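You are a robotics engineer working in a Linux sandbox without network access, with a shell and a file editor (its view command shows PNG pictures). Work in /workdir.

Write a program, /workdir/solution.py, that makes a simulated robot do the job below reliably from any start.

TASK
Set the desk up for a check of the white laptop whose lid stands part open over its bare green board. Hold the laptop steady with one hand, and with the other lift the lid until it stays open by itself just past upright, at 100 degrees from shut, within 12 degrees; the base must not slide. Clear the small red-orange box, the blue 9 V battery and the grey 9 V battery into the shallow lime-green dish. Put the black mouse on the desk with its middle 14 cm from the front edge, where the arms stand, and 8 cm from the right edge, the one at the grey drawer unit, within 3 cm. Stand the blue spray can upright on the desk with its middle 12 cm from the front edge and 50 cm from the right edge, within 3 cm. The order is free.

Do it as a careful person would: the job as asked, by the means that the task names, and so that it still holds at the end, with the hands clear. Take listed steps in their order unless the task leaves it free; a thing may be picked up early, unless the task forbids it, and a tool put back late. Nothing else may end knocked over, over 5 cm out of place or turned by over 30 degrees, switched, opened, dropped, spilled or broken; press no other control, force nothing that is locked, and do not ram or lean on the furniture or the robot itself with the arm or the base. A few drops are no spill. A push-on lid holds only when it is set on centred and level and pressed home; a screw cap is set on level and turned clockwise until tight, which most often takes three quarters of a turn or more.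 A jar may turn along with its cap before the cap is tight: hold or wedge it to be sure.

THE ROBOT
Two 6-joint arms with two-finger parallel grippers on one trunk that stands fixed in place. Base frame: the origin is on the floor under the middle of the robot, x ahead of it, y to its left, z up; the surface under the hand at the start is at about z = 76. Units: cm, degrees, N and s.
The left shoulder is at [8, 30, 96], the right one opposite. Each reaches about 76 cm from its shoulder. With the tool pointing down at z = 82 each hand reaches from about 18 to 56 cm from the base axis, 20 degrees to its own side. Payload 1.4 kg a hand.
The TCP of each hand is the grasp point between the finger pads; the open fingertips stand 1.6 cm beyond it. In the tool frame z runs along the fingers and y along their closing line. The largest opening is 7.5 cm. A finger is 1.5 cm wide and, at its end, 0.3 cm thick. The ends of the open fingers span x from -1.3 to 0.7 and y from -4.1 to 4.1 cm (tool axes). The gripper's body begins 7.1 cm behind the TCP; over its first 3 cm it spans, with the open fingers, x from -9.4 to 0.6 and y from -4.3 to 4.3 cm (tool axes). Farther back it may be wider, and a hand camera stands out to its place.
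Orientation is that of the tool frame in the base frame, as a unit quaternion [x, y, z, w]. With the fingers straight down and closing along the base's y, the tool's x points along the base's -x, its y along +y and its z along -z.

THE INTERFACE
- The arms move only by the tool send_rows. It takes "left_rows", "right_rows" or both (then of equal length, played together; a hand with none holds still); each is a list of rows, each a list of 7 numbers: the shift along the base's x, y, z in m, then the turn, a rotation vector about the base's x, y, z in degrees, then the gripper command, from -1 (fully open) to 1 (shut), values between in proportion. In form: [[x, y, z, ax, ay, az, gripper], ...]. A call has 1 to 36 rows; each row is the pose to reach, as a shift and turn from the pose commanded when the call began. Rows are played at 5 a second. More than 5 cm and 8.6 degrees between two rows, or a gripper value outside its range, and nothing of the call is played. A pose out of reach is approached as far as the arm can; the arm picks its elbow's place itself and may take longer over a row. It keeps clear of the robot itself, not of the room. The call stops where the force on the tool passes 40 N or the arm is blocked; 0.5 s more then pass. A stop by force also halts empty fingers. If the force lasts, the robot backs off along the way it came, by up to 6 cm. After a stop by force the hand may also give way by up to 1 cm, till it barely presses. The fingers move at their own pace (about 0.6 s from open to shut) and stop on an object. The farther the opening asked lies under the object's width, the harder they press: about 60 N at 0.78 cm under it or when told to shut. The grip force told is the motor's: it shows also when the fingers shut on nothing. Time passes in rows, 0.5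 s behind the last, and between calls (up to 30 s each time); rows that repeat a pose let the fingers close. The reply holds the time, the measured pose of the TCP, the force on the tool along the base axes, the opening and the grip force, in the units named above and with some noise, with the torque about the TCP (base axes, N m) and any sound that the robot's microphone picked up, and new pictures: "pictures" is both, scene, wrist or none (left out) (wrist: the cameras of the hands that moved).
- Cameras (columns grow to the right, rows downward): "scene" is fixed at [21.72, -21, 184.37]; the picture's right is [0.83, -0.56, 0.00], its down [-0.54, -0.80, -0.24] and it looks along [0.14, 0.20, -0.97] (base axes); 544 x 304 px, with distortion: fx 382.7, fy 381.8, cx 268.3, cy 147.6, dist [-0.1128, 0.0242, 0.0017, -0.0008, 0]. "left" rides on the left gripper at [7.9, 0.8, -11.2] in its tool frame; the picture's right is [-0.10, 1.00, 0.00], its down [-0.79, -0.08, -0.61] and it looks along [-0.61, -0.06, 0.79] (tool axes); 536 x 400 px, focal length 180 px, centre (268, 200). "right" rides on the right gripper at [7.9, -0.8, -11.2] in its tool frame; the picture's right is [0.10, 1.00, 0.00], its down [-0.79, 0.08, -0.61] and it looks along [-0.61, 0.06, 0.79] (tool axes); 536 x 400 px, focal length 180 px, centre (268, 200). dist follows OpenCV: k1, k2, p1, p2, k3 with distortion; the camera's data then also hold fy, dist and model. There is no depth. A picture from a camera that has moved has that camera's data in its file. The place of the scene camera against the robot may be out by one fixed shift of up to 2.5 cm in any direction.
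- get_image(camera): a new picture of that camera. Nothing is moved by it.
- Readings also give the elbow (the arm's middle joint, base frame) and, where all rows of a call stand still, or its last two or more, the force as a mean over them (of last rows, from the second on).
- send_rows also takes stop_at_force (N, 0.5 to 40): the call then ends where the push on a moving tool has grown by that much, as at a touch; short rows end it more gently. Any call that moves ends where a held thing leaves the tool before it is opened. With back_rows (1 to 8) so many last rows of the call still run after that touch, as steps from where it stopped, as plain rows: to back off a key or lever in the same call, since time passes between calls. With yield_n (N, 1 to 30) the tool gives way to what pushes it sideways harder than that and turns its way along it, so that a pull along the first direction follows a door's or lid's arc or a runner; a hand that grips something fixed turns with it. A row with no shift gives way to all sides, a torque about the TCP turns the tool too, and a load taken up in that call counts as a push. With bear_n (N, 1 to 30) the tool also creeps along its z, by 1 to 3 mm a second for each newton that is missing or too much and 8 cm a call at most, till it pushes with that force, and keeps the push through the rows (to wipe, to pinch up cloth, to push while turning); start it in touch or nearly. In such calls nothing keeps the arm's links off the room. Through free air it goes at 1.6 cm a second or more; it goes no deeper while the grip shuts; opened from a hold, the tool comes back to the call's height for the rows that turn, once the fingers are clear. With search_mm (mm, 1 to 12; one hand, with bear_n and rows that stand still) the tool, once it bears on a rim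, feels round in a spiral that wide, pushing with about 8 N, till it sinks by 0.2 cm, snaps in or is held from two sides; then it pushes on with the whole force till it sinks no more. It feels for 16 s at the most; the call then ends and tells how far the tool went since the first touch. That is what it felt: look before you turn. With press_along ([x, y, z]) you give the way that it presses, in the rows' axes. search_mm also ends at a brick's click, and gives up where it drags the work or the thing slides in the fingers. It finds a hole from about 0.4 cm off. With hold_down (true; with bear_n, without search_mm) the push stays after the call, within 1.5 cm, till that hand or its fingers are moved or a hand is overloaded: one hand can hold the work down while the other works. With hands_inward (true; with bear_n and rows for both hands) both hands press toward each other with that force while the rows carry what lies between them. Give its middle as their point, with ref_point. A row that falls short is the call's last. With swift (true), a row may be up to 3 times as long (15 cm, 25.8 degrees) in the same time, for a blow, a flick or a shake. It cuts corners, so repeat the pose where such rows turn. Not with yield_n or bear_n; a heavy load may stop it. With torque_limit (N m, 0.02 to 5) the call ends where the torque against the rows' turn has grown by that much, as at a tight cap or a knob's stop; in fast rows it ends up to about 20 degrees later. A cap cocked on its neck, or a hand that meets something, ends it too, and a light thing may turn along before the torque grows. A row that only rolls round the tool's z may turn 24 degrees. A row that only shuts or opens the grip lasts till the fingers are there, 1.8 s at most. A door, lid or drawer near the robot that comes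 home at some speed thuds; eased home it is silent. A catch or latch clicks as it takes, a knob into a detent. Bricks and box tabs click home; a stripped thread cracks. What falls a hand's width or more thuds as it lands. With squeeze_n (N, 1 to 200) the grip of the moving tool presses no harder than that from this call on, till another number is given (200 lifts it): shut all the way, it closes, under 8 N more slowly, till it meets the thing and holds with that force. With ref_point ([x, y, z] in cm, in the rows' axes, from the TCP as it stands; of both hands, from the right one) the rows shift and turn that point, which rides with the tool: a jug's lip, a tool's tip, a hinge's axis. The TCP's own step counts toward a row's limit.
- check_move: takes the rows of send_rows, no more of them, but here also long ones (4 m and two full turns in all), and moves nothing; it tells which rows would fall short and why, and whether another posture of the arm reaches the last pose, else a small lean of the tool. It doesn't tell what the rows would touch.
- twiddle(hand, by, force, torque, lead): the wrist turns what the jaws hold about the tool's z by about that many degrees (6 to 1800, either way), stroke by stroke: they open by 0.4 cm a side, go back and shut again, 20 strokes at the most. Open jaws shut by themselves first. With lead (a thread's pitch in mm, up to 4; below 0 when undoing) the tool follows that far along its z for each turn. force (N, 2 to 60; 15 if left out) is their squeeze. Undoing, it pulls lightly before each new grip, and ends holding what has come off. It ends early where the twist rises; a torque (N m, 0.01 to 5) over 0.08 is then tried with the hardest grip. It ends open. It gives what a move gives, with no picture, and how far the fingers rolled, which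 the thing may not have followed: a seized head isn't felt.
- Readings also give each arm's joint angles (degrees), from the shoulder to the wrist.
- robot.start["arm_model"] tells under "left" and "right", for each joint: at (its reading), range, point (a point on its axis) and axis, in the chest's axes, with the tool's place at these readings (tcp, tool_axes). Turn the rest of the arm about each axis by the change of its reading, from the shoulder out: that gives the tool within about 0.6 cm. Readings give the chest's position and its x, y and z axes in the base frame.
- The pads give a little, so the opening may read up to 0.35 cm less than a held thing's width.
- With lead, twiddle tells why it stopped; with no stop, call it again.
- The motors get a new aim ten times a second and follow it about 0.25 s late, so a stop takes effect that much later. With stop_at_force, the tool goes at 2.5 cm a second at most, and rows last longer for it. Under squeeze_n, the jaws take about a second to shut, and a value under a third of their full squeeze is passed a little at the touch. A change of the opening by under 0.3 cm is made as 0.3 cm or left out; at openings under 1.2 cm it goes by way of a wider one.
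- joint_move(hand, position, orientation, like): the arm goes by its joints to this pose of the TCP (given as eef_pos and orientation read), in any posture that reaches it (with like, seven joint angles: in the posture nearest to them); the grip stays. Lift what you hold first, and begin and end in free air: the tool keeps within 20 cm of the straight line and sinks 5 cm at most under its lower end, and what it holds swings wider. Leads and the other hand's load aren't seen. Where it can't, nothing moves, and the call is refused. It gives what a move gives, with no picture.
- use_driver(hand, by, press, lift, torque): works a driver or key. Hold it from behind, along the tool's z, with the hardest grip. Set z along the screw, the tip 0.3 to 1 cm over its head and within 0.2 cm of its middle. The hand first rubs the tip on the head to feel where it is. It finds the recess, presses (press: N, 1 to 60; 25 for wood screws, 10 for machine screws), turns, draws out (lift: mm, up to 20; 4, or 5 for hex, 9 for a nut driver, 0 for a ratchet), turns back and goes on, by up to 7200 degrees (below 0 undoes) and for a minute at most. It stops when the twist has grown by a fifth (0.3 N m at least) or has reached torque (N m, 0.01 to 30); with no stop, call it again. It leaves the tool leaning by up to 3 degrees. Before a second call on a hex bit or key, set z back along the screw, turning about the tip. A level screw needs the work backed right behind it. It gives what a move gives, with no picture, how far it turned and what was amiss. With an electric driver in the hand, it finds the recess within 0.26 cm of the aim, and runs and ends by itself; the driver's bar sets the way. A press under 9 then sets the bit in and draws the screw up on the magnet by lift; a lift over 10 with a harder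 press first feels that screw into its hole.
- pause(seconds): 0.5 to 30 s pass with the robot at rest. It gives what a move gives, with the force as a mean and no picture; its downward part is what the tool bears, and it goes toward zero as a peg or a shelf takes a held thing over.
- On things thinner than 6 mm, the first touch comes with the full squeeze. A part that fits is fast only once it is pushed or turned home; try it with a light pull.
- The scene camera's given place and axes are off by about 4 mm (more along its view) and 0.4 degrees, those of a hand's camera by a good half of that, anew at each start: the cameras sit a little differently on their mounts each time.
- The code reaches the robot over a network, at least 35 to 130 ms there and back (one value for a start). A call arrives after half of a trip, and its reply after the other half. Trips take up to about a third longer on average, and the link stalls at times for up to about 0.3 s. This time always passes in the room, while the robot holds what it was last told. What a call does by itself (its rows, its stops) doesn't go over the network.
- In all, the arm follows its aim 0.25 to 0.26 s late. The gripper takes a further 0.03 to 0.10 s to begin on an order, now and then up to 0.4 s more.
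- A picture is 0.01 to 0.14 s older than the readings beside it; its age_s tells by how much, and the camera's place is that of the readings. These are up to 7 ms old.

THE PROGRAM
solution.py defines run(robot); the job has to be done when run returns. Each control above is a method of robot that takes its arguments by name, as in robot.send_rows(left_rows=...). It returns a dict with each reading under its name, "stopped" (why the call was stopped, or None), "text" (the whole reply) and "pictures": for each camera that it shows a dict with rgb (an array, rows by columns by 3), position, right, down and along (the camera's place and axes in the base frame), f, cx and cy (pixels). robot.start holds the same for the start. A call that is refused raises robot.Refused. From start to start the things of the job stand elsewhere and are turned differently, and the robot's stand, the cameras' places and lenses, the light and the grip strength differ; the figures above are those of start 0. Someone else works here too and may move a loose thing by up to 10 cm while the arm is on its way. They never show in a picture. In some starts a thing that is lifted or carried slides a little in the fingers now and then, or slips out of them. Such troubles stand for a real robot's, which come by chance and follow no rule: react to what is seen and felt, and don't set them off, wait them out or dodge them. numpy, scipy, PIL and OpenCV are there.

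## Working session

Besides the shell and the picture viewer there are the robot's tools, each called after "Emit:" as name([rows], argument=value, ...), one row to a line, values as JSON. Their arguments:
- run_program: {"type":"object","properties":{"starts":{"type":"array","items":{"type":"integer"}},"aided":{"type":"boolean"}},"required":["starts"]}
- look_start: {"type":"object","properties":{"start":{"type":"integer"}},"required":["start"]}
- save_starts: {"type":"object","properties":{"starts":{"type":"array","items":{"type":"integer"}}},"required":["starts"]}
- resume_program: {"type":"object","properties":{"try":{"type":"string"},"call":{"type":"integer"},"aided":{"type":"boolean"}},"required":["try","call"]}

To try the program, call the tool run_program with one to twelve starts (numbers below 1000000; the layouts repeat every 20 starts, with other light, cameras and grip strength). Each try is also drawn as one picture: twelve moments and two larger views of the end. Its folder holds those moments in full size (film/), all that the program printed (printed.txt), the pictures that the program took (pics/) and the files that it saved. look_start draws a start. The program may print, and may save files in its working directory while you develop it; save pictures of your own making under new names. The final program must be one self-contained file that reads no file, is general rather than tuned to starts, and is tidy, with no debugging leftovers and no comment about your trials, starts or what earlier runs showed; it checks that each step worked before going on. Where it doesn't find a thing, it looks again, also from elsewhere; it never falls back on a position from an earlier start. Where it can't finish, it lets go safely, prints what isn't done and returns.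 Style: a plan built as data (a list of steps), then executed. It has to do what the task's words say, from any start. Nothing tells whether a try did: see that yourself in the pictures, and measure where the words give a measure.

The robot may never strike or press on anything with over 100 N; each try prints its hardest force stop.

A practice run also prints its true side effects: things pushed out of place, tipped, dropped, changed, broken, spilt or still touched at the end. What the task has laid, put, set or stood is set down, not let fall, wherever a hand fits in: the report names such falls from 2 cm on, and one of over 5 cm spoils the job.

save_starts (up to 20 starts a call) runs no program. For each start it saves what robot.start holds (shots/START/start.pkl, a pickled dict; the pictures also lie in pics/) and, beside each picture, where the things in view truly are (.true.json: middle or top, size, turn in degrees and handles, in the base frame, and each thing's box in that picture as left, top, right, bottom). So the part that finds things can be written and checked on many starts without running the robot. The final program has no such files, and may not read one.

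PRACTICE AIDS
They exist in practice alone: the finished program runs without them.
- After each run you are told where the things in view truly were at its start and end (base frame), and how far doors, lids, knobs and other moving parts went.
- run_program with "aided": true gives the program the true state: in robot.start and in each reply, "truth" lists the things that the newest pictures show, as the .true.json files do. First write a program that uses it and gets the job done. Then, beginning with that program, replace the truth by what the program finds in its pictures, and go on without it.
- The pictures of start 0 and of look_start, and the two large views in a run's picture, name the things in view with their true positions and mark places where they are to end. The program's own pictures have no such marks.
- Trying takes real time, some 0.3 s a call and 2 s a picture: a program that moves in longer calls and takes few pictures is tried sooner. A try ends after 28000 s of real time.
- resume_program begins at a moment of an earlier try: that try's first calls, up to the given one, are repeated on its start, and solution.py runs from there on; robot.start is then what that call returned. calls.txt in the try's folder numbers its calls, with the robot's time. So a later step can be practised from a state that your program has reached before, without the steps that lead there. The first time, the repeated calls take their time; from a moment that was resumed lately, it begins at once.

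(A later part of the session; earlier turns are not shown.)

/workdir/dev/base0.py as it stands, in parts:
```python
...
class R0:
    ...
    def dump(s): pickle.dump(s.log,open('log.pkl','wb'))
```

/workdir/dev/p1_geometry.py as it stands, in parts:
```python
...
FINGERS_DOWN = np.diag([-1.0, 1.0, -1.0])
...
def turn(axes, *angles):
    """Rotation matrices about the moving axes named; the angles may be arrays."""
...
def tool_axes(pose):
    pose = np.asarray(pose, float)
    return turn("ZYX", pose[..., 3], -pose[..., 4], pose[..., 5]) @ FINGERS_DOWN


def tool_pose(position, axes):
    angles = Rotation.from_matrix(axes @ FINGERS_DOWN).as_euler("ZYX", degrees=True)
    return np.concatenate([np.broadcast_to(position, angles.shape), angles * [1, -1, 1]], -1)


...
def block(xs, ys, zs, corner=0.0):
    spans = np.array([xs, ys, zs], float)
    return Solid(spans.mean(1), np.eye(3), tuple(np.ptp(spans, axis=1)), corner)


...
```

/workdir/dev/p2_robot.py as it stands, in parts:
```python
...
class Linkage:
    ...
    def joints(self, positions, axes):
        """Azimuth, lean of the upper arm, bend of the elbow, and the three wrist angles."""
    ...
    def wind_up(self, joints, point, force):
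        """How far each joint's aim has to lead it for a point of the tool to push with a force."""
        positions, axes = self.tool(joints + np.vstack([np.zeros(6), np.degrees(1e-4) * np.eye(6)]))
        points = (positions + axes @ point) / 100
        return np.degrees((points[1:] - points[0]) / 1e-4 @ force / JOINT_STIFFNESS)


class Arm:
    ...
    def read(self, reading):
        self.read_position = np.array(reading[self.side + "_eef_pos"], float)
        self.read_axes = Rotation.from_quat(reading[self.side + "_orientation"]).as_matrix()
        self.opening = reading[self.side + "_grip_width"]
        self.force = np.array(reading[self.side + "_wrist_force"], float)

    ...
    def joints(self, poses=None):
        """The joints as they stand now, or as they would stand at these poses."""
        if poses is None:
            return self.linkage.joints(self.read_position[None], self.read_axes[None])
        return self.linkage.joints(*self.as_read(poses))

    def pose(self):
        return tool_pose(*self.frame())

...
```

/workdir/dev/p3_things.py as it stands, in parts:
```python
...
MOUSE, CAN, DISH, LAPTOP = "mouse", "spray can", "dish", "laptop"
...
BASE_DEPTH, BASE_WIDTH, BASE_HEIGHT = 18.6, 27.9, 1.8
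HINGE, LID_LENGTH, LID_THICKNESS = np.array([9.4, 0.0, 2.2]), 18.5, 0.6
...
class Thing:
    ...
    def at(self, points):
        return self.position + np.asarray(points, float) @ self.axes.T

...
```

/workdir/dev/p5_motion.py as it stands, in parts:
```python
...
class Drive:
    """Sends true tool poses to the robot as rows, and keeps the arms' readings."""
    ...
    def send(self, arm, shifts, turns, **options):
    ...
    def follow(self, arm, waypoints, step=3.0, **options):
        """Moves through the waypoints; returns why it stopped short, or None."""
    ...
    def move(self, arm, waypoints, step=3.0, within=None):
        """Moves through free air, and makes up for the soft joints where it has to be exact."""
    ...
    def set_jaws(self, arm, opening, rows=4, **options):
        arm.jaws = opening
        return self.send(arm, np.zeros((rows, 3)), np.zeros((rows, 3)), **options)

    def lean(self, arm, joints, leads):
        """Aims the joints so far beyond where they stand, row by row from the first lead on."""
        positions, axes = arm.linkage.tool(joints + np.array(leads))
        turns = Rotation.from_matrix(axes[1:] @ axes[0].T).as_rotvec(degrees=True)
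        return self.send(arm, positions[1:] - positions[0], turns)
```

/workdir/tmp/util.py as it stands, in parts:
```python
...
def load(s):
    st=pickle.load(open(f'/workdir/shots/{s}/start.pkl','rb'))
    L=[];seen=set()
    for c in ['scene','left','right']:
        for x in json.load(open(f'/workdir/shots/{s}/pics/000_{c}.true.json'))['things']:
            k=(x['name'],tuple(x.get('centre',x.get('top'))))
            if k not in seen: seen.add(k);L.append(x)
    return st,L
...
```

```bash
cd /workdir; cat dev/p3_things.py dev/p5_motion.py dev/x_lid.py
```

```text
# ---------------------------------------------------------------- the things on the desk

BOX, BLUE_CELL, GREY_CELL = "red-orange box", "blue battery", "grey battery"
MOUSE, CAN, DISH, LAPTOP = "mouse", "spray can", "dish", "laptop"

DISH_SIZE, DISH_WALL, DISH_FLOOR = (15.0, 11.0, 1.8), 0.8, 0.2
BASE_DEPTH, BASE_WIDTH, BASE_HEIGHT = 18.6, 27.9, 1.8
HINGE, LID_LENGTH, LID_THICKNESS = np.array([9.4, 0.0, 2.2]), 18.5, 0.6
STRAW = block((0.7, 10.3), (-0.15, 0.15), (11.85, 12.15))


def dish_parts():
    a, b, height = DISH_SIZE[0] / 2, DISH_SIZE[1] / 2, DISH_SIZE[2]
    return ([block((s * a, s * (a - DISH_WALL)), (-b, b), (0, height)) for s in (-1, 1)]
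            + [block((-a, a), (s * b, s * (b - DISH_WALL)), (0, height)) for s in (-1, 1)])


# Each thing stands on the origin of its own frame; the first solid is its body.
SHAPES = {
    BOX: [block((-1.2, 1.2), (-1.5, 1.5), (0, 2.4))],
    BLUE_CELL: [block((-1.3, 1.3), (-0.9, 0.9), (0, 4.8))],
    GREY_CELL: [block((-1.3, 1.3), (-0.9, 0.9), (0, 4.8))],
    MOUSE: [block((-2.3, 2.3), (-3.5, 3.5), (0, 3.0), 2.2)],
    CAN: [cylinder(2.3, (0, 9.0)), cylinder(1.8, (9.0, 10.6)), cylinder(1.0, (10.6, 12.7)), STRAW],
    DISH: dish_parts(),
    LAPTOP: [block((-BASE_DEPTH / 2, BASE_DEPTH / 2), (-BASE_WIDTH / 2, BASE_WIDTH / 2),
                   (0, BASE_HEIGHT))],
}


def lid_solid(angle):
    """The lid in the laptop's frame, whose x runs from the front to the hinge."""
    lid = block((-LID_LENGTH, 0), (-BASE_WIDTH / 2, BASE_WIDTH / 2),
                (-LID_THICKNESS / 2, LID_THICKNESS / 2))
    return lid.carried(HINGE, turn("Y", angle))


@dataclass
class Thing:
    name: str
    position: np.ndarray
    axes: np.ndarray
    lid: float = 0.0

    def at(self, points):
        return self.position + np.asarray(points, float) @ self.axes.T

    def solids(self):
        parts = SHAPES[self.name] + ([lid_solid(self.lid)] if self.name == LAPTOP else [])
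        return [part.carried(self.position, self.axes) for part in parts]

    def balls(self):
        return np.vstack([solid.balls(0.9) for solid in self.solids()])

    def carried(self, position, axes):
        return replace(self, position=position + axes @ self.position, axes=axes @ self.axes)

    def seen_from(self, position, axes):
        return self.carried(-axes.T @ position, axes.T)

    @property
    def middle(self):
        return self.position if self.name == DISH else self.at(SHAPES[self.name][0].centre)

    @property
    def yaw(self):
        return np.degrees(np.arctan2(self.axes[1, 0], self.axes[0, 0]))

    @property
    def upright(self):
        return self.axes[2, 2] > 0.9

    def heights(self):
        heights = self.solids()[0].vertices()[:, 2]
        return heights.min(), heights.max()


def resting(name, x, y, axes, floor=DESK_Z):
    """The thing turned as given, with its middle over (x, y) and its body on the floor."""
    thing = Thing(name, np.zeros(3), axes)
    return thing.carried(np.array([x, y, floor]) - [*thing.middle[:2], thing.heights()[0]], np.eye(3))


@dataclass
class Desk:
    """The front right corner of the desk top, and how the desk is turned."""
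    corner: np.ndarray
    yaw: float

    def point(self, from_front, from_right):
        return self.corner + turn("Z", self.yaw) @ [from_front, from_right, 0]

    def measure(self, points):
        """How far points lie from the front edge and from the right edge."""
        return ((points - self.corner) @ turn("Z", self.yaw))[..., :2]

    def furniture(self):
        """What stands round the free front strip of the desk, with room to spare."""
        zones = [block((31, 90), (-60, -0.5), (-40, 19)),    # drawer unit
                 block((42, 90), (-60, -10), (19, 32)),      # bin on it
                 block((35.5, 70), (35, 83), (0, 2.6)),      # work mat and what lies on it
                 block((30, 70), (80, 130), (0, 4)),         # tray of screws
                 block((48, 90), (84, 130), (0, 25)),        # parts cabinet
                 block((54, 90), (5, 40), (0, 12))]          # devices behind the laptop
        return [zone.carried(self.corner, turn("Z", self.yaw)) for zone in zones]


# ---------------------------------------------------------------- finding room for the arms

MIN_SLACK = 4.0


def trace(waypoints, step, turn_step=7.0):
    """Poses along straight lines through the waypoints, without the first one."""
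    poses = []
    for a, b in zip(waypoints, waypoints[1:]):
        count = int(np.ceil(max(np.linalg.norm((b - a)[:3]) / step,
                                np.abs((b - a)[3:]).sum() / turn_step, 1)))
        poses.append(a + (b - a) * np.arange(1, count + 1)[:, None] / count)
    return np.vstack(poses)


def unwound(arm, poses):
    """The same poses, with the yaw counted the way that the wrist can turn."""
    poses = np.array(poses, float)
    azimuth = arm.linkage.azimuth(poses[..., :3], tool_axes(poses))
    poses[..., 3] = azimuth + wrap(poses[..., 3] - azimuth)
    return poses


class Room:
    """Tells how freely an arm moves among the given solids and beside the other arm."""

    def __init__(self, arm, other, solids):
        self.arm = arm
        self.solids = solids
        self.other = other.balls()[2 * len(FINGER)::2]
        foot = cylinder(5.5, (-10, 5)).carried(arm.linkage.base, np.eye(3))
        self.robot = TRUNK + [foot]

    def slack(self, poses):
        return self.arm.linkage.slack(self.arm.joints(poses))

    def gaps(self, poses, balls):
        """The smallest distance to anything but the desk top, for each pose."""
        hand = placed_balls(balls, poses[:, :3], tool_axes(poses))
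        links = self.arm.linkage.balls(self.arm.joints(poses))
        coarse = np.concatenate([hand[:, ::4], links], 1)
        apart = (np.linalg.norm(coarse[:, :, None, :3] - self.other[:, :3], axis=-1)
                 - coarse[:, :, None, 3] - self.other[:, 3]).min((1, 2))
        bulk = hand[:, 2 * len(FINGER):2 * len(FINGER) + len(PALM)]
        return np.minimum.reduce([gaps(hand, self.solids + self.robot), gaps(links, self.solids),
                                  apart - 2, (bulk[..., 2] - bulk[..., 3]).min(1) - DESK_Z])

    def route(self, goal, balls, wanted, climb_cost=1.0):
        """The cheapest waypoints to the goal that keep the wanted distance from everything."""
        start, goal = unwound(self.arm, [self.arm.pose(), goal])
        ends = np.array([start, goal])
        end_gaps, least_slack = self.gaps(ends, balls), min(MIN_SLACK, *self.slack(ends)) - 1.5
        random = np.random.default_rng(0)
        options = [[start, goal]]
        for height in max(start[2], goal[2]) + np.array([0, 2, 4, 6, 9, 12, 15]):
            up, down = (np.r_[pose[:2], height, pose[3:]] for pose in ends)
            options.append([start, up, down, goal])
            for _ in range(45):
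                mix = random.uniform(0.1, 0.9, 2).repeat(3)
                via = up + (down - up) * mix + random.normal(0, [8, 8, 0, 25, 6, 0])
                via[4] += random.uniform(0, 1.5) * max(0, height - 88)
                options += [[start, via, goal], [start, up, via, down, goal]]

        def cost(option):
            steps = np.diff(option, axis=0)
            return (np.linalg.norm(steps[:, :3], axis=1).sum() + np.abs(steps[:, 3:]).sum() / 15
                    + climb_cost * max(pose[2] for pose in option))

        best, best_margin = None, -np.inf
        for option in sorted(options, key=cost):
            poses = trace(option, 1.5)
            if self.slack(poses).min() < least_slack:
                continue
            from_ends = np.linalg.norm((poses[:, None] - ends) * [1, 1, 1, 0.1, 0.1, 0.1], axis=-1)
            needed = np.minimum(wanted, (end_gaps - 0.15 + 0.25 * from_ends).min(1))
            margin = (self.gaps(poses, balls) - needed).min()
            if margin >= 0:
                return option[1:]
            if margin > best_margin:
                best, best_margin = option, margin
        if best_margin > -0.5 * wanted:
            return best[1:]
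        raise Trouble(f"no free way for the {self.arm.side} hand")


# ---------------------------------------------------------------- driving the arms

class Drive:
    """Sends true tool poses to the robot as rows, and keeps the arms' readings."""

    def __init__(self, robot):
        self.robot = robot
        self.arms = {side: Arm(side, robot.start) for side in ("left", "right")}

    def other(self, arm):
        return self.arms["right" if arm.side == "left" else "left"]

    def send(self, arm, shifts, turns, **options):
        grip = float(np.clip(1 - 2 * arm.jaws / FULL_OPENING, -1, 1))
        rows = [[*map(float, shift / 100), *map(float, spin), grip]
                for shift, spin in zip(shifts, turns)]
        try:
            reply = self.robot.send_rows(**{arm.side + "_rows": rows}, **options)
        except self.robot.Refused as refusal:
            raise Trouble(f"a move was refused: {refusal}") from refusal
        for each in self.arms.values():
            each.read(reply)
        return reply["stopped"]

    def follow(self, arm, waypoints, step=3.0, **options):
        """Moves through the waypoints; returns why it stopped short, or None."""
        poses = trace(unwound(arm, [arm.pose(), *waypoints]), step)
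        poses = np.vstack([poses, poses[-1]])
        for part in np.array_split(poses, np.ceil(len(poses) / 36)):
            positions, axes = arm.as_read(part)
            turns = Rotation.from_matrix(axes @ arm.read_axes.T).as_rotvec(degrees=True)
            stopped = self.send(arm, positions - arm.read_position, turns, **options)
            if stopped:
                return stopped
        return None

    def move(self, arm, waypoints, step=3.0, within=None):
        """Moves through free air, and makes up for the soft joints where it has to be exact."""
        for _ in range(4):
            stopped = self.follow(arm, waypoints, step)
            if stopped:
                raise Trouble(stopped)
            waypoints = waypoints[-1:]
            miss = np.linalg.norm(arm.pose()[:3] - waypoints[0][:3])
            if miss < (within or 1.5):
                return
        if miss > 1.5:
            raise Trouble(f"the {arm.side} hand stays {miss:.1f} cm short of its aim")

    def set_jaws(self, arm, opening, rows=4, **options):
        arm.jaws = opening
        return self.send(arm, np.zeros((rows, 3)), np.zeros((rows, 3)), **options)

    def lean(self, arm, joints, leads):
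        """Aims the joints so far beyond where they stand, row by row from the first lead on."""
        positions, axes = arm.linkage.tool(joints + np.array(leads))
        turns = Rotation.from_matrix(axes[1:] @ axes[0].T).as_rotvec(degrees=True)
        return self.send(arm, positions[1:] - positions[0], turns)

import pickle
np.set_printoptions(precision=2,suppress=True,linewidth=200)
class Spy:
    def __init__(s,robot): s.r=robot; s.start=robot.start; s.Refused=robot.Refused; s.log=[('start',{},robot.start)]; s.truth={}; s.note(robot.start)
    def note(s,r):
        for x in r.get('truth',[]): s.truth[x['name']]=x
    def __getattr__(s,n):
        def f(**kw):
            r=getattr(s.r,n)(**kw); s.log.append((n,kw,r)); s.note(r); return r
        return f
def run(robot):
    robot=Spy(robot); D=Drive(robot); L,R=D.arms['left'],D.arms['right']
    def say(t,a):
        r=robot.log[-1][2]
        print(t,a.side,a.pose(),'F',a.force,'w',a.opening,r.get('stopped'),robot.truth['laptop lid']['now'],robot.truth['opened laptop']['centre'])
    try:
        t=robot.truth['opened laptop']; lap=Thing(LAPTOP,np.array(t['centre'])-[0,0,.9],turn('Z',t['yaw']+90),55)
        L.wrist_error=np.array([1.7,0,2.]); L.shift_error=np.array([0,0,-.4]); R.wrist_error=np.array([-3,0,3.]); R.shift_error=np.array([-.5,-.3,0])
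        D.move(L,[np.array([36,32,97,-10,10,0.]),np.array([34,27,101,-50,8,0.])]); say('park',L)
        D.move(R,[np.array([34,-30,97,10,10,0.]),np.array([31,-26,101,45,8,0.])]); say('park',R)
        for c in('scene','left','right'): robot.get_image(camera=c)
        p=lap.at([-7.6,10.5,1.5]); 
        D.set_jaws(L,0,squeeze_n=20)
        h=np.r_[p+[-3,2,14],-50,25,0]
        D.move(L,[np.array([36,20,101,-40,25,0.]),h]); say('hover',L); robot.get_image(camera='left')
        tip=lambda q,y,pt,t=(0,0,1.6): np.r_[q-tool_axes([0,0,0,y,pt,0])@t,y,pt,0]
        D.move(L,[tip(p+[0,0,3],-50,25)],within=.4); say('near',L)
        D.follow(L,[tip(p+[0,0,1],-50,25)],step=.5); say('near1',L); robot.get_image(camera='left')
        for k in range(8):
            D.send(L,np.array([[0,0,-.25],[0,0,-.5],[0,0,-.5],[0,0,-.5]]),np.zeros((4,3))); say('down %.1f'%(k/2+.5),L); print(robot.log[-1][2].get('left_mean force'))
        robot.get_image(camera='left'); say('',L)
        D.set_jaws(R,0,squeeze_n=20)
        T=(-.6,0,1.5)
        def on(a,off=0): return lap.at(HINGE+turn('Y',a)@[-16.3,-8,-.05-off])
        D.move(R,[np.array([34,-28,98,10,40,0.])]); robot.get_image(camera='right')
        D.move(R,[tip(on(55,2.5)+[-3,0,0],0,70,T),tip(on(55,2.5),0,70,T)],within=.4); say('ready',R); robot.get_image(camera='right')
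        a0=50
        for a in(56,60,70,85,100):
            D.follow(R,[tip(on(b),0,70,T) for b in np.linspace(a0,a,5)[1:]],step=1); r=robot.log[-1][2]; robot.get_image(camera='right'); say('push %d'%a,R); print(tip(on(a),0,70,T)); say('',L); a0=a
        robot.get_image(camera='scene')
        D.move(R,[tip(on(100,5),0,70,T)]); robot.get_image(camera='right'); say('back',R)
        for k in range(3):
            D.send(L,np.array([[0,0,.5],[0,0,1],[0,0,1.5],[0,0,1.5]]),np.zeros((4,3))); say('up',L)
        robot.pause(seconds=20); robot.get_image(camera='scene'); say('up',L)
    finally:
        pickle.dump(robot.log,open('log.pkl','wb'))
```

```bash
cd /workdir; cat tmp/util.py tmp/mont.py tmp/zoom.py tmp/reg.py tmp/t2.py tmp/stiff.py
```

```text
import json,pickle,numpy as np,cv2,glob,os
from scipy.spatial.transform import Rotation as Rot
np.set_printoptions(precision=2,suppress=True,linewidth=200)
def load(s):
    st=pickle.load(open(f'/workdir/shots/{s}/start.pkl','rb'))
    L=[];seen=set()
    for c in ['scene','left','right']:
        for x in json.load(open(f'/workdir/shots/{s}/pics/000_{c}.true.json'))['things']:
            k=(x['name'],tuple(x.get('centre',x.get('top'))))
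            if k not in seen: seen.add(k);L.append(x)
    return st,L
def proj(p,P):
    P=np.asarray(P,float); d=P-np.asarray(p['position'])
    z=d@np.asarray(p['along']); x=d@np.asarray(p['right'])/z; y=d@np.asarray(p['down'])/z
    if 'dist' in p:
        k1,k2,p1,p2,k3=p['dist']; r=x*x+y*y; g=1+r*(k1+r*(k2+r*k3))
        x,y=x*g+2*p1*x*y+p2*(r+2*x*x), y*g+p1*(r+2*y*y)+2*p2*x*y
    return np.stack([p['f']*x+p['cx'],p.get('fy',p['f'])*y+p['cy']],-1)
def ortho(p,z,xr=(0,90),yr=(-50,50),res=0.15):
    xs=np.arange(xr[1],xr[0],-res); ys=np.arange(yr[1],yr[0],-res)
    X,Y=np.meshgrid(xs,ys,indexing='ij')
    uv=proj(p,np.stack([X,Y,np.full_like(X,z)],-1)).astype(np.float32)
    return cv2.remap(p['rgb'],uv[...,0],uv[...,1],cv2.INTER_CUBIC)
def save(f,rgb): cv2.imwrite(f,rgb[...,::-1])
import cv2,sys,numpy as np
def mont(files,cols,out,scale=1):
    ims=[cv2.imread(f) if isinstance(f,str) else f for f in files]
    h=max(i.shape[0] for i in ims); w=max(i.shape[1] for i in ims)
    rows=(len(ims)+cols-1)//cols
    M=np.zeros((rows*h,cols*w,3),np.uint8)
    for k,i in enumerate(ims):
        M[k//cols*h:k//cols*h+i.shape[0],k%cols*w:k%cols*w+i.shape[1]]=i
    if scale!=1: M=cv2.resize(M,None,fx=scale,fy=scale,interpolation=cv2.INTER_CUBIC if scale>1 else cv2.INTER_AREA)
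    cv2.imwrite(out,M)
if __name__=='__main__':
    mont(sys.argv[4:],int(sys.argv[2]),sys.argv[1],float(sys.argv[3]))
import cv2,numpy as np,sys
def zoom(f,x0,y0,x1,y1,s,gam=0.6,grid=20):
    im=cv2.imread(f) if isinstance(f,str) else f
    c=im[y0:y1,x0:x1]
    c=(255*(c/255.)**gam).astype(np.uint8)
    c=cv2.resize(c,None,fx=s,fy=s,interpolation=cv2.INTER_CUBIC)
    if grid:
      for x in range((x0+grid-1)//grid*grid,x1,grid):
        X=int((x-x0+.5)*s); cv2.line(c,(X,0),(X,8),(0,255,255)); cv2.putText(c,str(x),(X-10,20),0,.35,(0,255,255))
        for y in range((y0+grid-1)//grid*grid,y1,grid): cv2.circle(c,(X,int((y-y0+.5)*s)),1,(0,255,255),-1)
      for y in range((y0+grid-1)//grid*grid,y1,grid):
        Y=int((y-y0+.5)*s); cv2.putText(c,str(y),(0,Y+4),0,.35,(0,255,255))
    return c
import sys; sys.path.insert(0,'/workdir/tmp')
from util import *
from scipy.optimize import least_squares
RES=.25
xs=np.arange(10,70,RES); ys=np.arange(-36,60,RES)
G=np.stack([*np.meshgrid(xs,ys,indexing='ij'),np.full((len(xs),len(ys)),76.)],-1)
def moved(p,v,c):
    q=dict(p); R=Rot.from_rotvec(v[3:],degrees=True).as_matrix()
    q['position']=R@(np.array(p['position'])-c)+c+v[:3]
    for k in('right','down','along'): q[k]=R@np.array(p[k])
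    return q
def deskmask(p):
    im=cv2.GaussianBlur(p['rgb'].astype(np.float32),(0,0),1)+4
    l=np.log(im); rb=l[...,0]-l[...,2]; gb=l[...,1]-l[...,2]; rg=l[...,0]-l[...,1]
    return (rb>.25)&(rg>0.03)&(rg<.65)
def flat(p,blur):
    uv=proj(p,G).astype(np.float32)
    front=((G-p['position'])@p['along'])>2
    g=np.log(p['rgb'].astype(np.float32).mean(-1)+8)
    if blur: g=cv2.GaussianBlur(g,(0,0),blur)
    m=cv2.erode(deskmask(p).astype(np.uint8),np.ones((3,3)))
    o=cv2.remap(g,uv[...,0],uv[...,1],cv2.INTER_LINEAR)
    m=(cv2.remap(m,uv[...,0],uv[...,1],cv2.INTER_NEAREST)>0)&front
    w=m.astype(np.float32)
    def sm(s): return cv2.GaussianBlur(o*w,(0,0),s)/(cv2.GaussianBlur(w,(0,0),s)+1e-3)
    return (sm(1.0)-sm(5))*w,m
def register(hp,sp,tcp,verbose=False):
    S,sm=flat(sp,0); v=np.zeros(6); H=12
    for it,search in enumerate((20,6,3)):
        q=moved(hp,v,tcp); F,fm=flat(q,.7)
        A=[];B=[];C=[]
        for i in range(H+search,len(xs)-H-search,10):
            for j in range(H+search,len(ys)-H-search,10):
                if fm[i-H:i+H+1,j-H:j+H+1].mean()<.85: continue
                if np.linalg.norm(G[i,j]-q['position'])>42: continue
                r=cv2.matchTemplate(S[i-H-search:i+H+1+search,j-H-search:j+H+1+search],F[i-H:i+H+1,j-H:j+H+1],cv2.TM_CCOEFF_NORMED)
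                a,b=np.unravel_index(r.argmax(),r.shape)
                if r[a,b]<.45 or not(0<a<2*search and 0<b<2*search): continue
                da=(r[a-1,b]-r[a+1,b])/(2*(r[a-1,b]+r[a+1,b]-2*r[a,b])); db=(r[a,b-1]-r[a,b+1])/(2*(r[a,b-1]+r[a,b+1]-2*r[a,b]))
                A.append(proj(q,G[i,j])); B.append(G[i,j]+RES*np.array([a-search+da,b-search+db,0])); C.append(r[a,b])
        if len(A)<6: return v,0,0
        A=np.array(A);B=np.array(B)
        def res(v):
            q=moved(hp,v,tcp); d=q['along']+((A[:,:1]-q['cx'])*q['right']+(A[:,1:]-q['cy'])*q['down'])/q['f']
            P=q['position']+d*((76-q['position'][2])/d[:,2:])
            return np.r_[(P-B)[:,:2].ravel(),v*.02]
        for fs in((1,.3) if it==0 else(.15,)):
            v=least_squares(res,v,loss='cauchy',f_scale=fs).x
        e=np.linalg.norm(res(v)[:-6].reshape(-1,2),axis=1)
        if verbose: print(it,len(A),(e<.3).sum(),np.median(C),v)
    return v,(e<.3).sum(),len(e)
if __name__=='__main__':
    L=pickle.load(open('/workdir/runs/002_start0/log.pkl','rb'))
    sp=L[0][1]['pictures']['scene']
    for tag,r in L[:-1]:
        for c,p in r.get('pictures',{}).items():
            if c=='scene': continue
            print(tag,c,r[c+'_eef_pos'],*register(p,sp,np.array(r[c+'_eef_pos'])),r[c+'_joint angles'])
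    for s in range(20):
        st,_=load(s)
        print(s,*[x for c in('left','right') for x in register(st['pictures'][c],st['pictures']['scene'],np.array(st[c+'_eef_pos']))])
import pickle
exec(''.join(open('/workdir/dev/'+f).read() for f in('p1_geometry.py','p2_robot.py','p3_things.py','p5_motion.py')))
np.set_printoptions(precision=2,suppress=True,linewidth=200)
st=pickle.load(open('/workdir/shots/0/start.pkl','rb'))
L,R=Arm('left',st),Arm('right',st)
P=np.array([[45,5,80,-30,25,10.]]); q=L.joints(P); print(q,L.linkage.tool(q)[0],tool_pose(*L.linkage.tool(q)))
def body(a,poses): return np.concatenate([placed_balls(hand_balls(0),poses[:,:3],tool_axes(poses)),a.linkage.balls(a.joints(poses))],1)
for sh in((-5,0),(0,0),(5,0),(5,5),(-5,5)):
    lap=Thing(LAPTOP,np.array([56.7+sh[0],-14.3+sh[1],76]),turn('Z',-10),55)
    res=[]
    for he,pe in((10,-8),(6,-4),(6,-7),(3,-7),(3,-10),(0,-10),(10,0),(10,-3)):
        best=(-9,)
        for lean,spin,dirn in product((15,20,25,30,35,40),(-30,0,30,60,90),(0,-20,-40)):
            p=lap.at([-7.6,he,1.5]); az=np.degrees(np.arctan2(p[1]-30,p[0]-6))
            A=turn('ZYZ',az+dirn,-lean,spin)@FINGERS_DOWN; hp=tool_pose(p-A@[0,0,1.6],A)[None]
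            if L.linkage.slack(L.joints(hp))[0]<8: continue
            lb=body(L,hp)[0]
            g0=gaps(lb[None],lap.solids()[1:])[0]
            for py in(0,15,30):
                rp=np.array([np.r_[lap.at(HINGE+turn('Y',a)@[-16.5,pe,0])-tool_axes([0,0,0,py,80,0])@[-.6,0,1.5],py,80,0] for a in(45,55,70,85,100)])
                if R.linkage.slack(R.joints(rp)).min()<5: continue
                rb=body(R,rp).reshape(-1,4)[::2]
                g=(np.linalg.norm(rb[:,None,:3]-lb[:,:3],axis=-1)-rb[:,None,3]-lb[:,3]).min()
                sc=min(g,g0,3)-lean*.05-abs(dirn)*.02
                if sc>best[0]: best=(round(sc,1),round(g,1),round(g0,1),lean,spin,dirn,py)
        res.append((he,pe,[float(x) for x in best]))
    print(sh); [print('  ',r) for r in res]
import pickle
exec(open('/workdir/dev/p1_geometry.py').read()+open('/workdir/dev/p2_robot.py').read())
np.set_printoptions(precision=2,suppress=True,linewidth=200)
def fk(m,q):
    R=np.eye(3);t=np.zeros(3);A=[];P=[]
    for i in(0,1,3,4,5,6):
        a=np.array(m['axis'][i]);a/=np.linalg.norm(a);p=np.array(m['point'][i])+[0,0,96]
        A.append(R@a);P.append(R@p+t)
        S=Rotation.from_rotvec(a*(q[i]-m['at'][i]),degrees=True).as_matrix()
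        t=R@(p-S@p)+t;R=R@S
    x=R@(np.array(m['tcp'])+[0,0,96])+t
    J=np.array([np.r_[np.cross(a,(x-p)/100),a] for a,p in zip(A,P)]).T
    return x,R@np.array(m['tool_axes']).T,J
L=pickle.load(open('/workdir/runs/004_start0/log.pkl','rb'))
st=L[0][2]
for side in('left','right'):
    m=st['arm_model'][side]
    p=np.array(st[side+'_eef_pos']);R=Rotation.from_quat(st[side+'_orientation'])
    for n,kw,r in L[1:]:
        if side+'_rows' not in kw: continue
        row=np.array(kw[side+'_rows'][-1]); p=p+row[:3]*100; R=Rotation.from_rotvec(row[3:6],degrees=True)*R
        x,Rm,J=fk(m,r[side+'_joint angles'])
        e=np.r_[(p-r[side+'_eef_pos'])/100,(R*Rotation.from_quat(r[side+'_orientation']).inv()).as_rotvec()]
        dq=np.linalg.solve(J,e); tau=-J.T@np.r_[r.get(side+'_mean force',r[side+'_wrist_force']),r[side+'_ft_torque']]
        print(side[0],e[:3]*100,'dq',np.degrees(dq),'tau',tau)
```

View /workdir/start0/pics/000_scene.png

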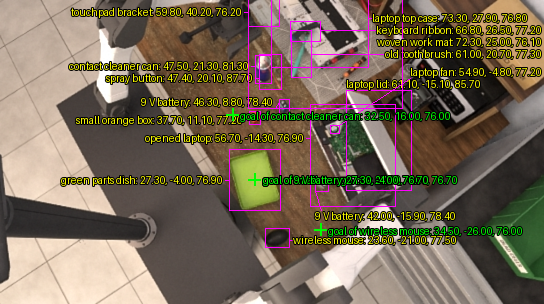

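```bash
cd /workdir; cat shots/0/pics/000_scene.true.json | python3 -c "
import json,sys
d=json.load(sys.stdin)
for x in d['things']: print(x)
print([k for k in d])"; cat runs/004_start0/printed.txt; ls runs/004_start0 runs/004_start0/pics; cat runs/004_start0/calls.txt | head -50
```

```text
{'name': 'opened laptop', 'centre': [56.7, -14.3, 76.9], 'size': [27.9, 18.6, 1.8], 'yaw': -100.0, 'tilt': 0, 'foot_top_z': [76.0, 77.8], 'box': [310, 104, 395, 206]}
{'name': 'laptop lid', 'centre': [61.1, -15.1, 85.7], 'handles': [[56.1, -14.1, 92.9]], 'moves': 'turns', 'axis': [0.18, 0.98, 0.0], 'pivot': [68.4, -2.2, 78.2], 'now': 55.0, 'shut_open': [0.0, 130.0], 'box': [346, 90, 411, 190]}
{'name': 'wireless mouse', 'centre': [23.6, -21.0, 77.5], 'size': [4.6, 7.0, 3.0], 'yaw': -104.0, 'tilt': 0, 'foot_top_z': [76.0, 79.0], 'box': [265, 228, 289, 247]}
{'name': 'bare desk edge', 'top': [32.5, 36.0, 76.0], 'size': [132.0, 24.0], 'yaw': -90.0}
{'name': 'small orange box', 'centre': [37.7, 11.1, 77.2], 'size': [2.4, 3.0, 2.4], 'yaw': 172.0, 'tilt': 0, 'foot_top_z': [76.0, 78.4], 'box': [249, 111, 260, 124]}
{'name': 'green parts dish', 'centre': [27.3, -4.0, 76.9], 'size': [15.0, 11.0, 1.8], 'yaw': 72.0, 'tilt': 0, 'foot_top_z': [76.0, 77.8], 'box': [229, 149, 280, 210]}
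{'name': '9 V battery', 'centre': [46.3, 8.8, 78.4], 'size': [2.6, 1.8, 4.8], 'yaw': -92.0, 'tilt': 0, 'foot_top_z': [76.0, 80.8], 'box': [279, 99, 289, 114]}
{'name': '9 V battery', 'centre': [42.0, -15.9, 78.4], 'size': [2.6, 1.8, 4.8], 'yaw': -77.0, 'tilt': 0, 'foot_top_z': [76.0, 80.8], 'box': [315, 178, 328, 191]}
{'name': 'contact cleaner can', 'centre': [47.5, 21.3, 81.3], 'size': [4.6, 4.6, 10.6], 'yaw': 63.0, 'tilt': 0, 'foot_top_z': [76.0, 86.6], 'box': [255, 55, 271, 83]}
{'name': 'spray button', 'centre': [47.4, 20.1, 87.7], 'handles': [[47.5, 21.3, 88.7]], 'moves': 'slides', 'axis': [0.0, 0.0, -1.0], 'now': -0.0, 'shut_open': [0.0, 0.2], 'box': [259, 54, 281, 89]}
{'name': 'touchpad bracket', 'centre': [59.8, 40.2, 76.2], 'size': [12.2, 5.7, 0.2], 'yaw': -94.0, 'tilt': 0, 'foot_top_z': [76.1, 76.3], 'box': [248, -2, 279, 26]}
{'name': 'old toothbrush', 'centre': [61.0, 20.7, 77.3], 'size': [16.4, 1.6, 1.5], 'yaw': 37.0, 'tilt': 4, 'foot_top_z': [76.0, 78.5], 'box': [291, 30, 311, 77]}
{'name': 'keyboard ribbon', 'centre': [66.8, 26.5, 77.2], 'corners': [[72.0, 27.5, 77.0], [61.8, 27.8, 76.5], [61.8, 25.4, 76.9], [71.8, 25.1, 77.0]], 'top_z': 78.1, 'own_corners': [[61.8, 27.8, 76.5], [61.8, 25.4, 76.9], [71.8, 25.1, 77.0], [72.0, 27.5, 77.0]], 'lies_open': 1.0, 'box': [290, 21, 320, 41]}
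{'name': 'laptop fan', 'centre': [54.9, -4.8, 77.2], 'moves': 'turns', 'axis': [0.0, 0.0, 1.0], 'pivot': [54.9, -4.8, 77.2], 'now': 0.0, 'shut_open': [0.0, 360.0], 'box': [330, 125, 339, 133]}
{'name': 'woven work mat', 'centre': [72.3, 25.0, 76.1], 'size': [45.0, 31.1, 0.1], 'yaw': -92.0, 'tilt': 0, 'foot_top_z': [76.0, 76.1], 'box': [248, -18, 402, 108]}
{'name': 'laptop top case', 'centre': [73.3, 27.9, 76.8], 'size': [28.7, 18.7, 1.4], 'yaw': -93.0, 'tilt': 0, 'foot_top_z': [76.1, 77.5], 'box': [271, -18, 368, 67]}
['time_s', 'things']
park left [ 33.98  27.03 100.59 -49.38   7.53  -0.36] F [-3.6  0.  -4.5] w 7.5 None 55.0 [56.7, -14.3, 76.9]
park right [ 31.02 -26.14 100.61  44.25   7.27   0.07] F [-0.7  0.6 -0.5] w 7.5 None 55.0 [56.7, -14.3, 76.9]
hover left [ 47.98  -0.39  92.2  -50.21  25.96   0.52] F [-4.8  3.7 -1.5] w 0.0 None 55.0 [56.7, -14.3, 76.9]
near left [ 50.54  -2.26  81.91 -50.03  24.5   -0.04] F [-4.8  3.6  0.2] w 0.0 None 55.0 [56.7, -14.3, 76.9]
near1 left [ 50.92  -2.35  80.54 -49.92  25.41   0.21] F [-0.2 -0.8  1.7] w 0.0 None 55.0 [56.7, -14.3, 76.9]
down 0.5 left [ 50.85  -2.38  79.94 -50.01  25.2    0.14] F [-1.3  0.3  1.2] w 0.0 None 55.0 [56.7, -14.3, 76.9]
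[-1.79, 1.21, 1.78]
down 1.0 left [ 50.9   -2.39  79.51 -49.93  25.16   0.23] F [-0.3 -0.2  2. ] w 0.0 None 55.0 [56.7, -14.3, 76.9]
[-1.78, 0.8, 1.96]
down 1.5 left [ 50.95  -2.51  79.21 -50.09  25.42   0.25] F [ 2.  -1.8  4.2] w 0.0 None 55.0 [56.7, -14.3, 76.9]
[2.76, -1.6, 3.61]
down 2.0 left [ 50.99  -2.46  79.18 -49.92  25.41   0.21] F [ 3.3 -3.3  5.1] w 0.0 None 55.0 [56.7, -14.3, 76.9]
[3.43, -2.72, 5.4]
down 2.5 left [ 50.99  -2.46  79.15 -49.94  25.51   0.26] F [ 3.8 -3.5  6.5] w 0.0 None 54.9 [56.7, -14.3, 76.9]
[3.54, -2.66, 7.25]
down 3.0 left [ 50.95  -2.51  79.12 -50.06  25.47   0.14] F [ 3.3 -2.3  7.8] w 0.0 None 54.9 [56.7, -14.3, 76.9]
[3.83, -2.29, 8.57]
down 3.5 left [ 50.97  -2.44  79.12 -49.94  25.51   0.26] F [-1.1 -0.2  8.7] w 0.0 None 54.9 [56.7, -14.3, 76.9]
[-0.25, -0.05, 9.6]
down 4.0 left [ 50.95  -2.48  79.08 -49.94  25.51   0.26] F [-1.   0.3 11.4] w 0.0 None 54.8 [56.7, -14.3, 76.9]
[-0.84, 0.77, 11.44]
 left [ 50.95  -2.48  79.08 -49.94  25.51   0.26] F [-1.   0.3 11.4] w 0.0 None 54.8 [56.7, -14.3, 76.9]
ready right [ 51.61 -21.93  89.77   0.49  69.89  -0.5 ] F [-3.6 -1.3  0.2] w 0.0 None 54.5 [56.7, -14.3, 76.9]
push 56 right [ 53.49 -22.07  91.29  -0.47  69.23   0.16] F [-4.5 -0.9  0.6] w 0.0 None 54.6 [57.1, -14.5, 76.9]
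[ 53.94 -22.22  91.63   0.    70.     0.  ]
 left [ 51.39  -2.76  79.08 -50.05  26.95   0.54] F [ 1.1 -1.4  9.8] w 0.0 None 54.6 [57.1, -14.5, 76.9]
push 60 right [ 54.49 -22.38  91.48   0.5   68.44  -0.15] F [-6.   0.2 -0.4] w 0.0 None 54.8 [57.8, -14.7, 76.9]
[ 54.88 -22.39  92.24   0.    70.     0.  ]
 left [ 51.86  -3.1   79.12 -50.24  28.42   0.85] F [-1.3  0.5  8.9] w 0.0 None 54.8 [57.8, -14.7, 76.9]
push 70 right [ 57.08 -22.74  92.75   0.04  68.6   -0.03] F [-6.9  0.4 -1.2] w 0.0 None 57.8 [59.4, -14.7, 76.9]
[ 57.42 -22.83  93.45   0.    70.     0.  ]
 left [ 52.34  -3.55  79.12 -50.47  29.99   1.11] F [0.5 0.6 7.2] w 0.0 None 57.8 [59.4, -14.7, 76.9]
push 85 right [ 62.6  -23.42  96.57  -1.57  74.05   1.49] F [-5.4 -0.7 -0.3] w 0.0 None 59.7 [59.8, -14.7, 76.9]
[ 61.51 -23.56  94.38   0.    70.     0.  ]
 left [ 52.41  -3.63  79.13 -50.53  30.27   1.11] F [-0.4  0.3  7.6] w 0.0 None 59.7 [59.8, -14.7, 76.9]
push 100 right [ 65.74 -24.25  94.24   0.09  70.11  -0.57] F [-5.  -0.5  0.3] w 0.0 None 59.7 [59.8, -14.7, 76.9]
[ 65.69 -24.29  94.21   0.    70.     0.  ]
 left [ 52.41  -3.63  79.13 -50.53  30.27   1.11] F [-0.1 -0.3  7.1] w 0.0 None 59.7 [59.8, -14.7, 76.9]
back right [ 61.11 -23.54  94.24   1.59  68.73  -0.96] F [ 5.7  0.4 -0.4] w 0.0 None 58.8 [59.8, -14.7, 76.9]
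up left [ 52.35  -3.56  79.21 -50.51  30.17   1.06] F [-3.4  2.4  2.5] w 0.0 None 58.8 [59.8, -14.7, 76.9]
up left [ 51.89  -3.3   79.28 -50.34  28.77   0.64] F [ 0.7 -1.2 -0.8] w 0.0 None 58.7 [59.8, -14.6, 76.9]
up left [ 51.26  -2.71  79.47 -50.04  26.53   0.08] F [ 1.2 -0.9 -2.3] w 0.0 None 58.7 [59.7, -14.6, 76.9]
up left [ 51.26  -2.71  79.47 -50.04  26.53   0.08] F [ 1.2 -0.9 -2.3] w 0.0 None 58.3 [59.6, -14.6, 76.9]
runs/004_start0:
calls.txt
film
film.png
log.pkl
pics
printed.txt
solution.py

runs/004_start0/pics:
000_left.json
000_left.png
000_right.json
000_right.png
000_scene.json
000_scene.png
004_scene.json
004_scene.png
005_left.json
005_left.png
006_right.json
006_right.png
010_left.json
010_left.png
014_left.json
014_left.png
025_left.json
025_left.png
029_right.json
029_right.png
033_right.json
033_right.png
035_right.json
035_right.png
037_right.json
037_right.png
040_right.json
040_right.png
042_right.json
042_right.png
045_right.json
045_right.png
046_scene.json
046_scene.png
048_right.json
048_right.png
055_scene.json
055_scene.png
1 2.8 s send_rows
2 5.6 s send_rows
3 5.8 s get_image
4 5.9 s get_image
5 6.0 s get_image
6 11.8 s send_rows
7 15.3 s send_rows
8 15.4 s get_image
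9 17.0 s send_rows
10 18.7 s send_rows
11 18.8 s get_image
12 20.2 s send_rows
13 21.7 s send_rows
14 23.1 s send_rows
15 24.5 s send_rows
16 25.9 s send_rows
17 27.4 s send_rows
18 28.8 s send_rows
19 30.2 s send_rows
20 30.4 s get_image
21 36.2 s send_rows
22 39.0 s send_rows
23 39.1 s get_image
24 41.4 s send_rows
25 42.4 s send_rows
26 42.5 s get_image
27 44.4 s send_rows
28 44.5 s get_image
29 46.1 s send_rows
30 46.3 s get_image
31 48.1 s send_rows
32 48.2 s get_image
33 50.7 s send_rows
34 50.8 s get_image
35 53.4 s send_rows
36 53.5 s get_image
37 53.7 s get_image
38 54.9 s send_rows
39 55.0 s get_image
40 56.5 s send_rows
41 57.9 s send_rows
42 59.4 s send_rows
43 80.0 s pause
44 80.1 s get_image
```

```bash
cd /workdir; python3 tmp/mont.py tmp/a.png 3 1 runs/004_start0/pics/{005_left,006_right,010_left,014_left,029_right,033_right}.png
```

```text
(no output)
```

View /workdir/tmp/a.png

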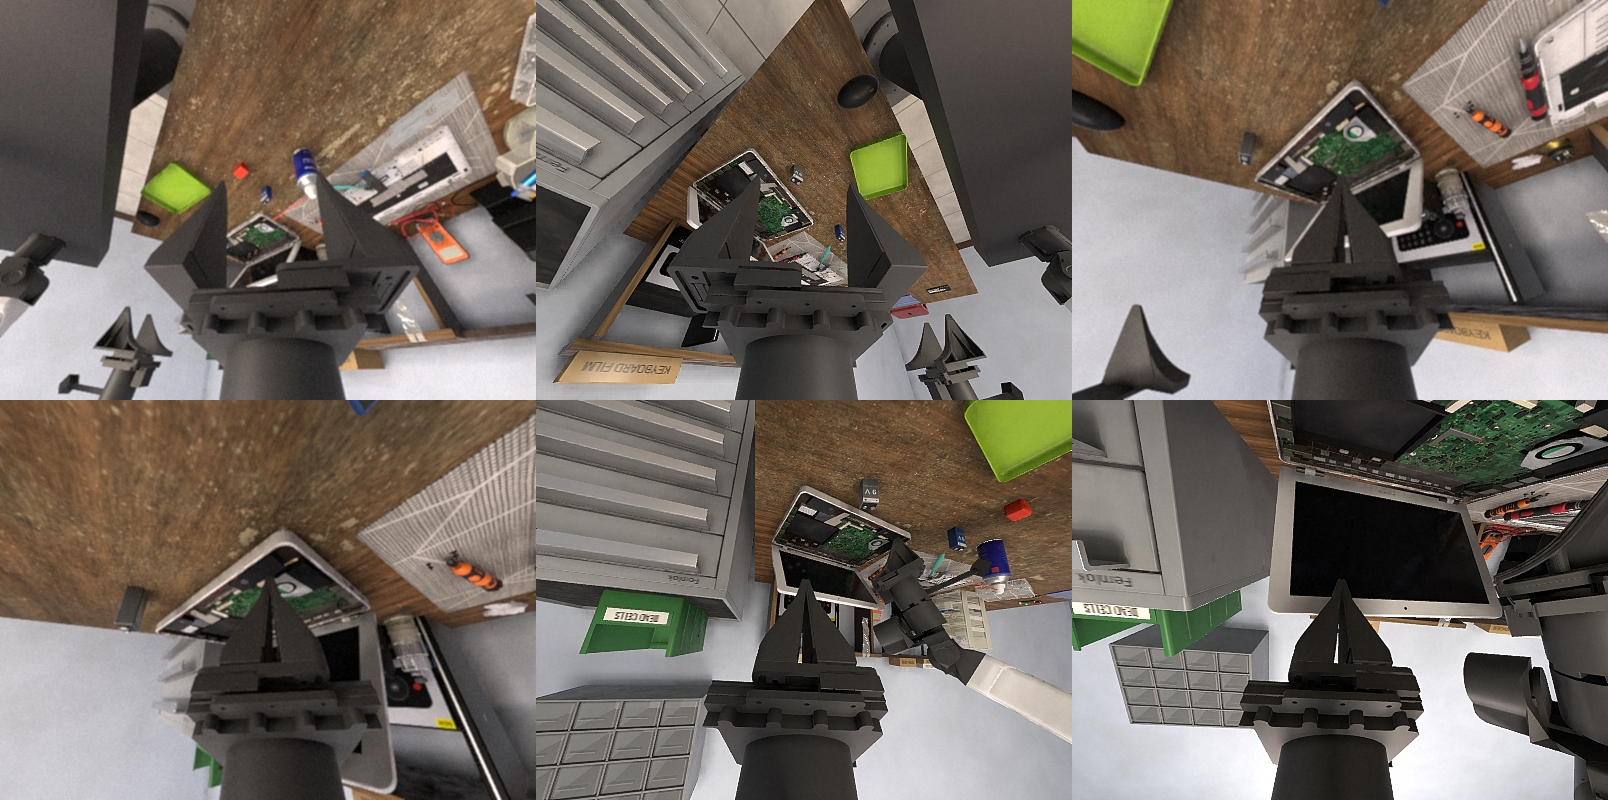

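```bash
cd /workdir; sed -i 's/HINGE, LID_LENGTH, LID_THICKNESS = np.array(\[9.4, 0.0, 2.2\]), 18.5, 0.6/HINGE, LID_LENGTH, LID_THICKNESS = np.array([9.4, 0.0, 2.2]), 18.1, 0.5/' dev/p3_things.py
python3 - <<'E'
import re
s=open('/workdir/dev/p3_things.py').read()
s=s.replace("""    lid = block((-LID_LENGTH, 0), (-BASE_WIDTH / 2, BASE_WIDTH / 2),
                (-LID_THICKNESS / 2, LID_THICKNESS / 2))""","""    lid = block((-LID_LENGTH, 0), (-BASE_WIDTH / 2, BASE_WIDTH / 2), (0, LID_THICKNESS))""")
open('/workdir/dev/p3_things.py','w').write(s)
E
cat > dev/spy.py <<'E'

import pickle
np.set_printoptions(precision=2,suppress=True,linewidth=200)
class Spy:
    def __init__(s,robot): s.r=robot; s.start=robot.start; s.Refused=robot.Refused; s.log=[('start',{},robot.start)]; s.truth={}; s.note(robot.start)
    def note(s,r):
        for x in r.get('truth',[]): s.truth[x['name']]=x
    def __getattr__(s,n):
        def f(**kw):
            r=getattr(s.r,n)(**kw); s.log.append((n,kw,r)); s.note(r); return r
        return f
E
cat > dev/x_lid.py <<'E'
def run(robot):
    robot=Spy(robot); D=Drive(robot); L,R=D.arms['left'],D.arms['right']
    def say(t,a):
        r=robot.log[-1][2]
        print(t,a.side,a.pose(),'F',a.force,'w',a.opening,r.get('stopped'),robot.truth['laptop lid']['now'],robot.truth['opened laptop']['centre'],robot.truth['opened laptop']['yaw'],robot.truth['laptop lid']['pivot'])
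    try:
        t=robot.truth['opened laptop']; lap=Thing(LAPTOP,np.array(t['centre'])-[0,0,.9],turn('Z',t['yaw']+90),55)
        L.wrist_error=np.array([1.7,0,2.]); L.shift_error=np.array([0,0,-.4]); R.wrist_error=np.array([-3,0,3.]); R.shift_error=np.array([-.5,-.3,0])
        D.move(L,[np.array([36,32,97,-10,10,0.]),np.array([34,27,101,-50,8,0.])]); say('park',L)
        D.move(R,[np.array([34,-30,97,10,10,0.]),np.array([31,-26,101,45,8,0.])]); say('park',R)
        p=lap.at([-7.8,5,1.4]); az=np.degrees(np.arctan2(p[1]-30,p[0]-6))
        A=turn('ZYZ',az,-28,90)@FINGERS_DOWN
        tipA=lambda q: tool_pose(q-A@[-.2,0,1.6],A)
        D.set_jaws(L,0,squeeze_n=20)
        h=tipA(p+[-5,2,14])
        D.move(L,[np.r_[36,20,101,h[3:]],h]); say('hover',L); robot.get_image(camera='left')
        D.move(L,[tipA(p+[-1,0,4]),tipA(p+[0,0,2])],within=.4); say('near',L); robot.get_image(camera='left')
        D.follow(L,[tipA(p+[0,0,-.3])],step=.4); say('touch',L); robot.get_image(camera='left')
        J=L.joints(); lead=L.linkage.wind_up(J,np.array([-.2,0,1.6]),np.array([0,0,-22.])); print('lead',lead)
        for k in range(4):
            D.lean(L,J,[lead*f for f in np.r_[np.linspace(k/4,(k+1)/4,3),[(k+1)/4]*2]]); say('press %d'%k,L); print(robot.log[-1][2].get('left_mean force'))
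        robot.get_image(camera='left'); say('',L)
        D.set_jaws(R,0,squeeze_n=20)
        T=(-.9,0,1.5)
        tip=lambda q,y,pt,t=(0,0,1.6): np.r_[q-tool_axes([0,0,0,y,pt,0])@t,y,pt,0]
        def on(a,off=0): return lap.at(HINGE+turn('Y',a)@[-16.3,-6,-off])
        D.move(R,[np.array([34,-28,98,10,40,0.])]); robot.get_image(camera='right')
        D.move(R,[tip(on(55,2.5)+[-3,0,0],15,80,T),tip(on(55,2.5),15,80,T)],within=.4); say('ready',R); robot.get_image(camera='right')
        a0=48
        for a in(56,60,70,85,95,100):
            D.follow(R,[tip(on(b),15,80,T) for b in np.linspace(a0,a,5)[1:]],step=.7); r=robot.log[-1][2]; robot.get_image(camera='right'); say('push %d'%a,R); print(tip(on(a),15,80,T)); say('',L); a0=a
        robot.get_image(camera='scene')
        D.move(R,[tip(on(100,5),15,80,T)]); robot.get_image(camera='right'); say('back',R)
        D.lean(L,J,[lead*f for f in np.r_[np.linspace(1,0,9),0]]); robot.get_image(camera='left');say('released',L)
        D.send(L,np.array([[0,0,.5],[0,0,1],[0,0,2],[0,0,3]]),np.zeros((4,3))); robot.get_image(camera='left'); say('up',L)
        robot.pause(seconds=20); robot.get_image(camera='scene'); say('up',L)
    finally:
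        pickle.dump(robot.log,open('log.pkl','wb'))
E
cat dev/p1_geometry.py dev/p2_robot.py dev/p3_things.py dev/p5_motion.py dev/spy.py dev/x_lid.py > solution.py
```

```text
(no output)
```

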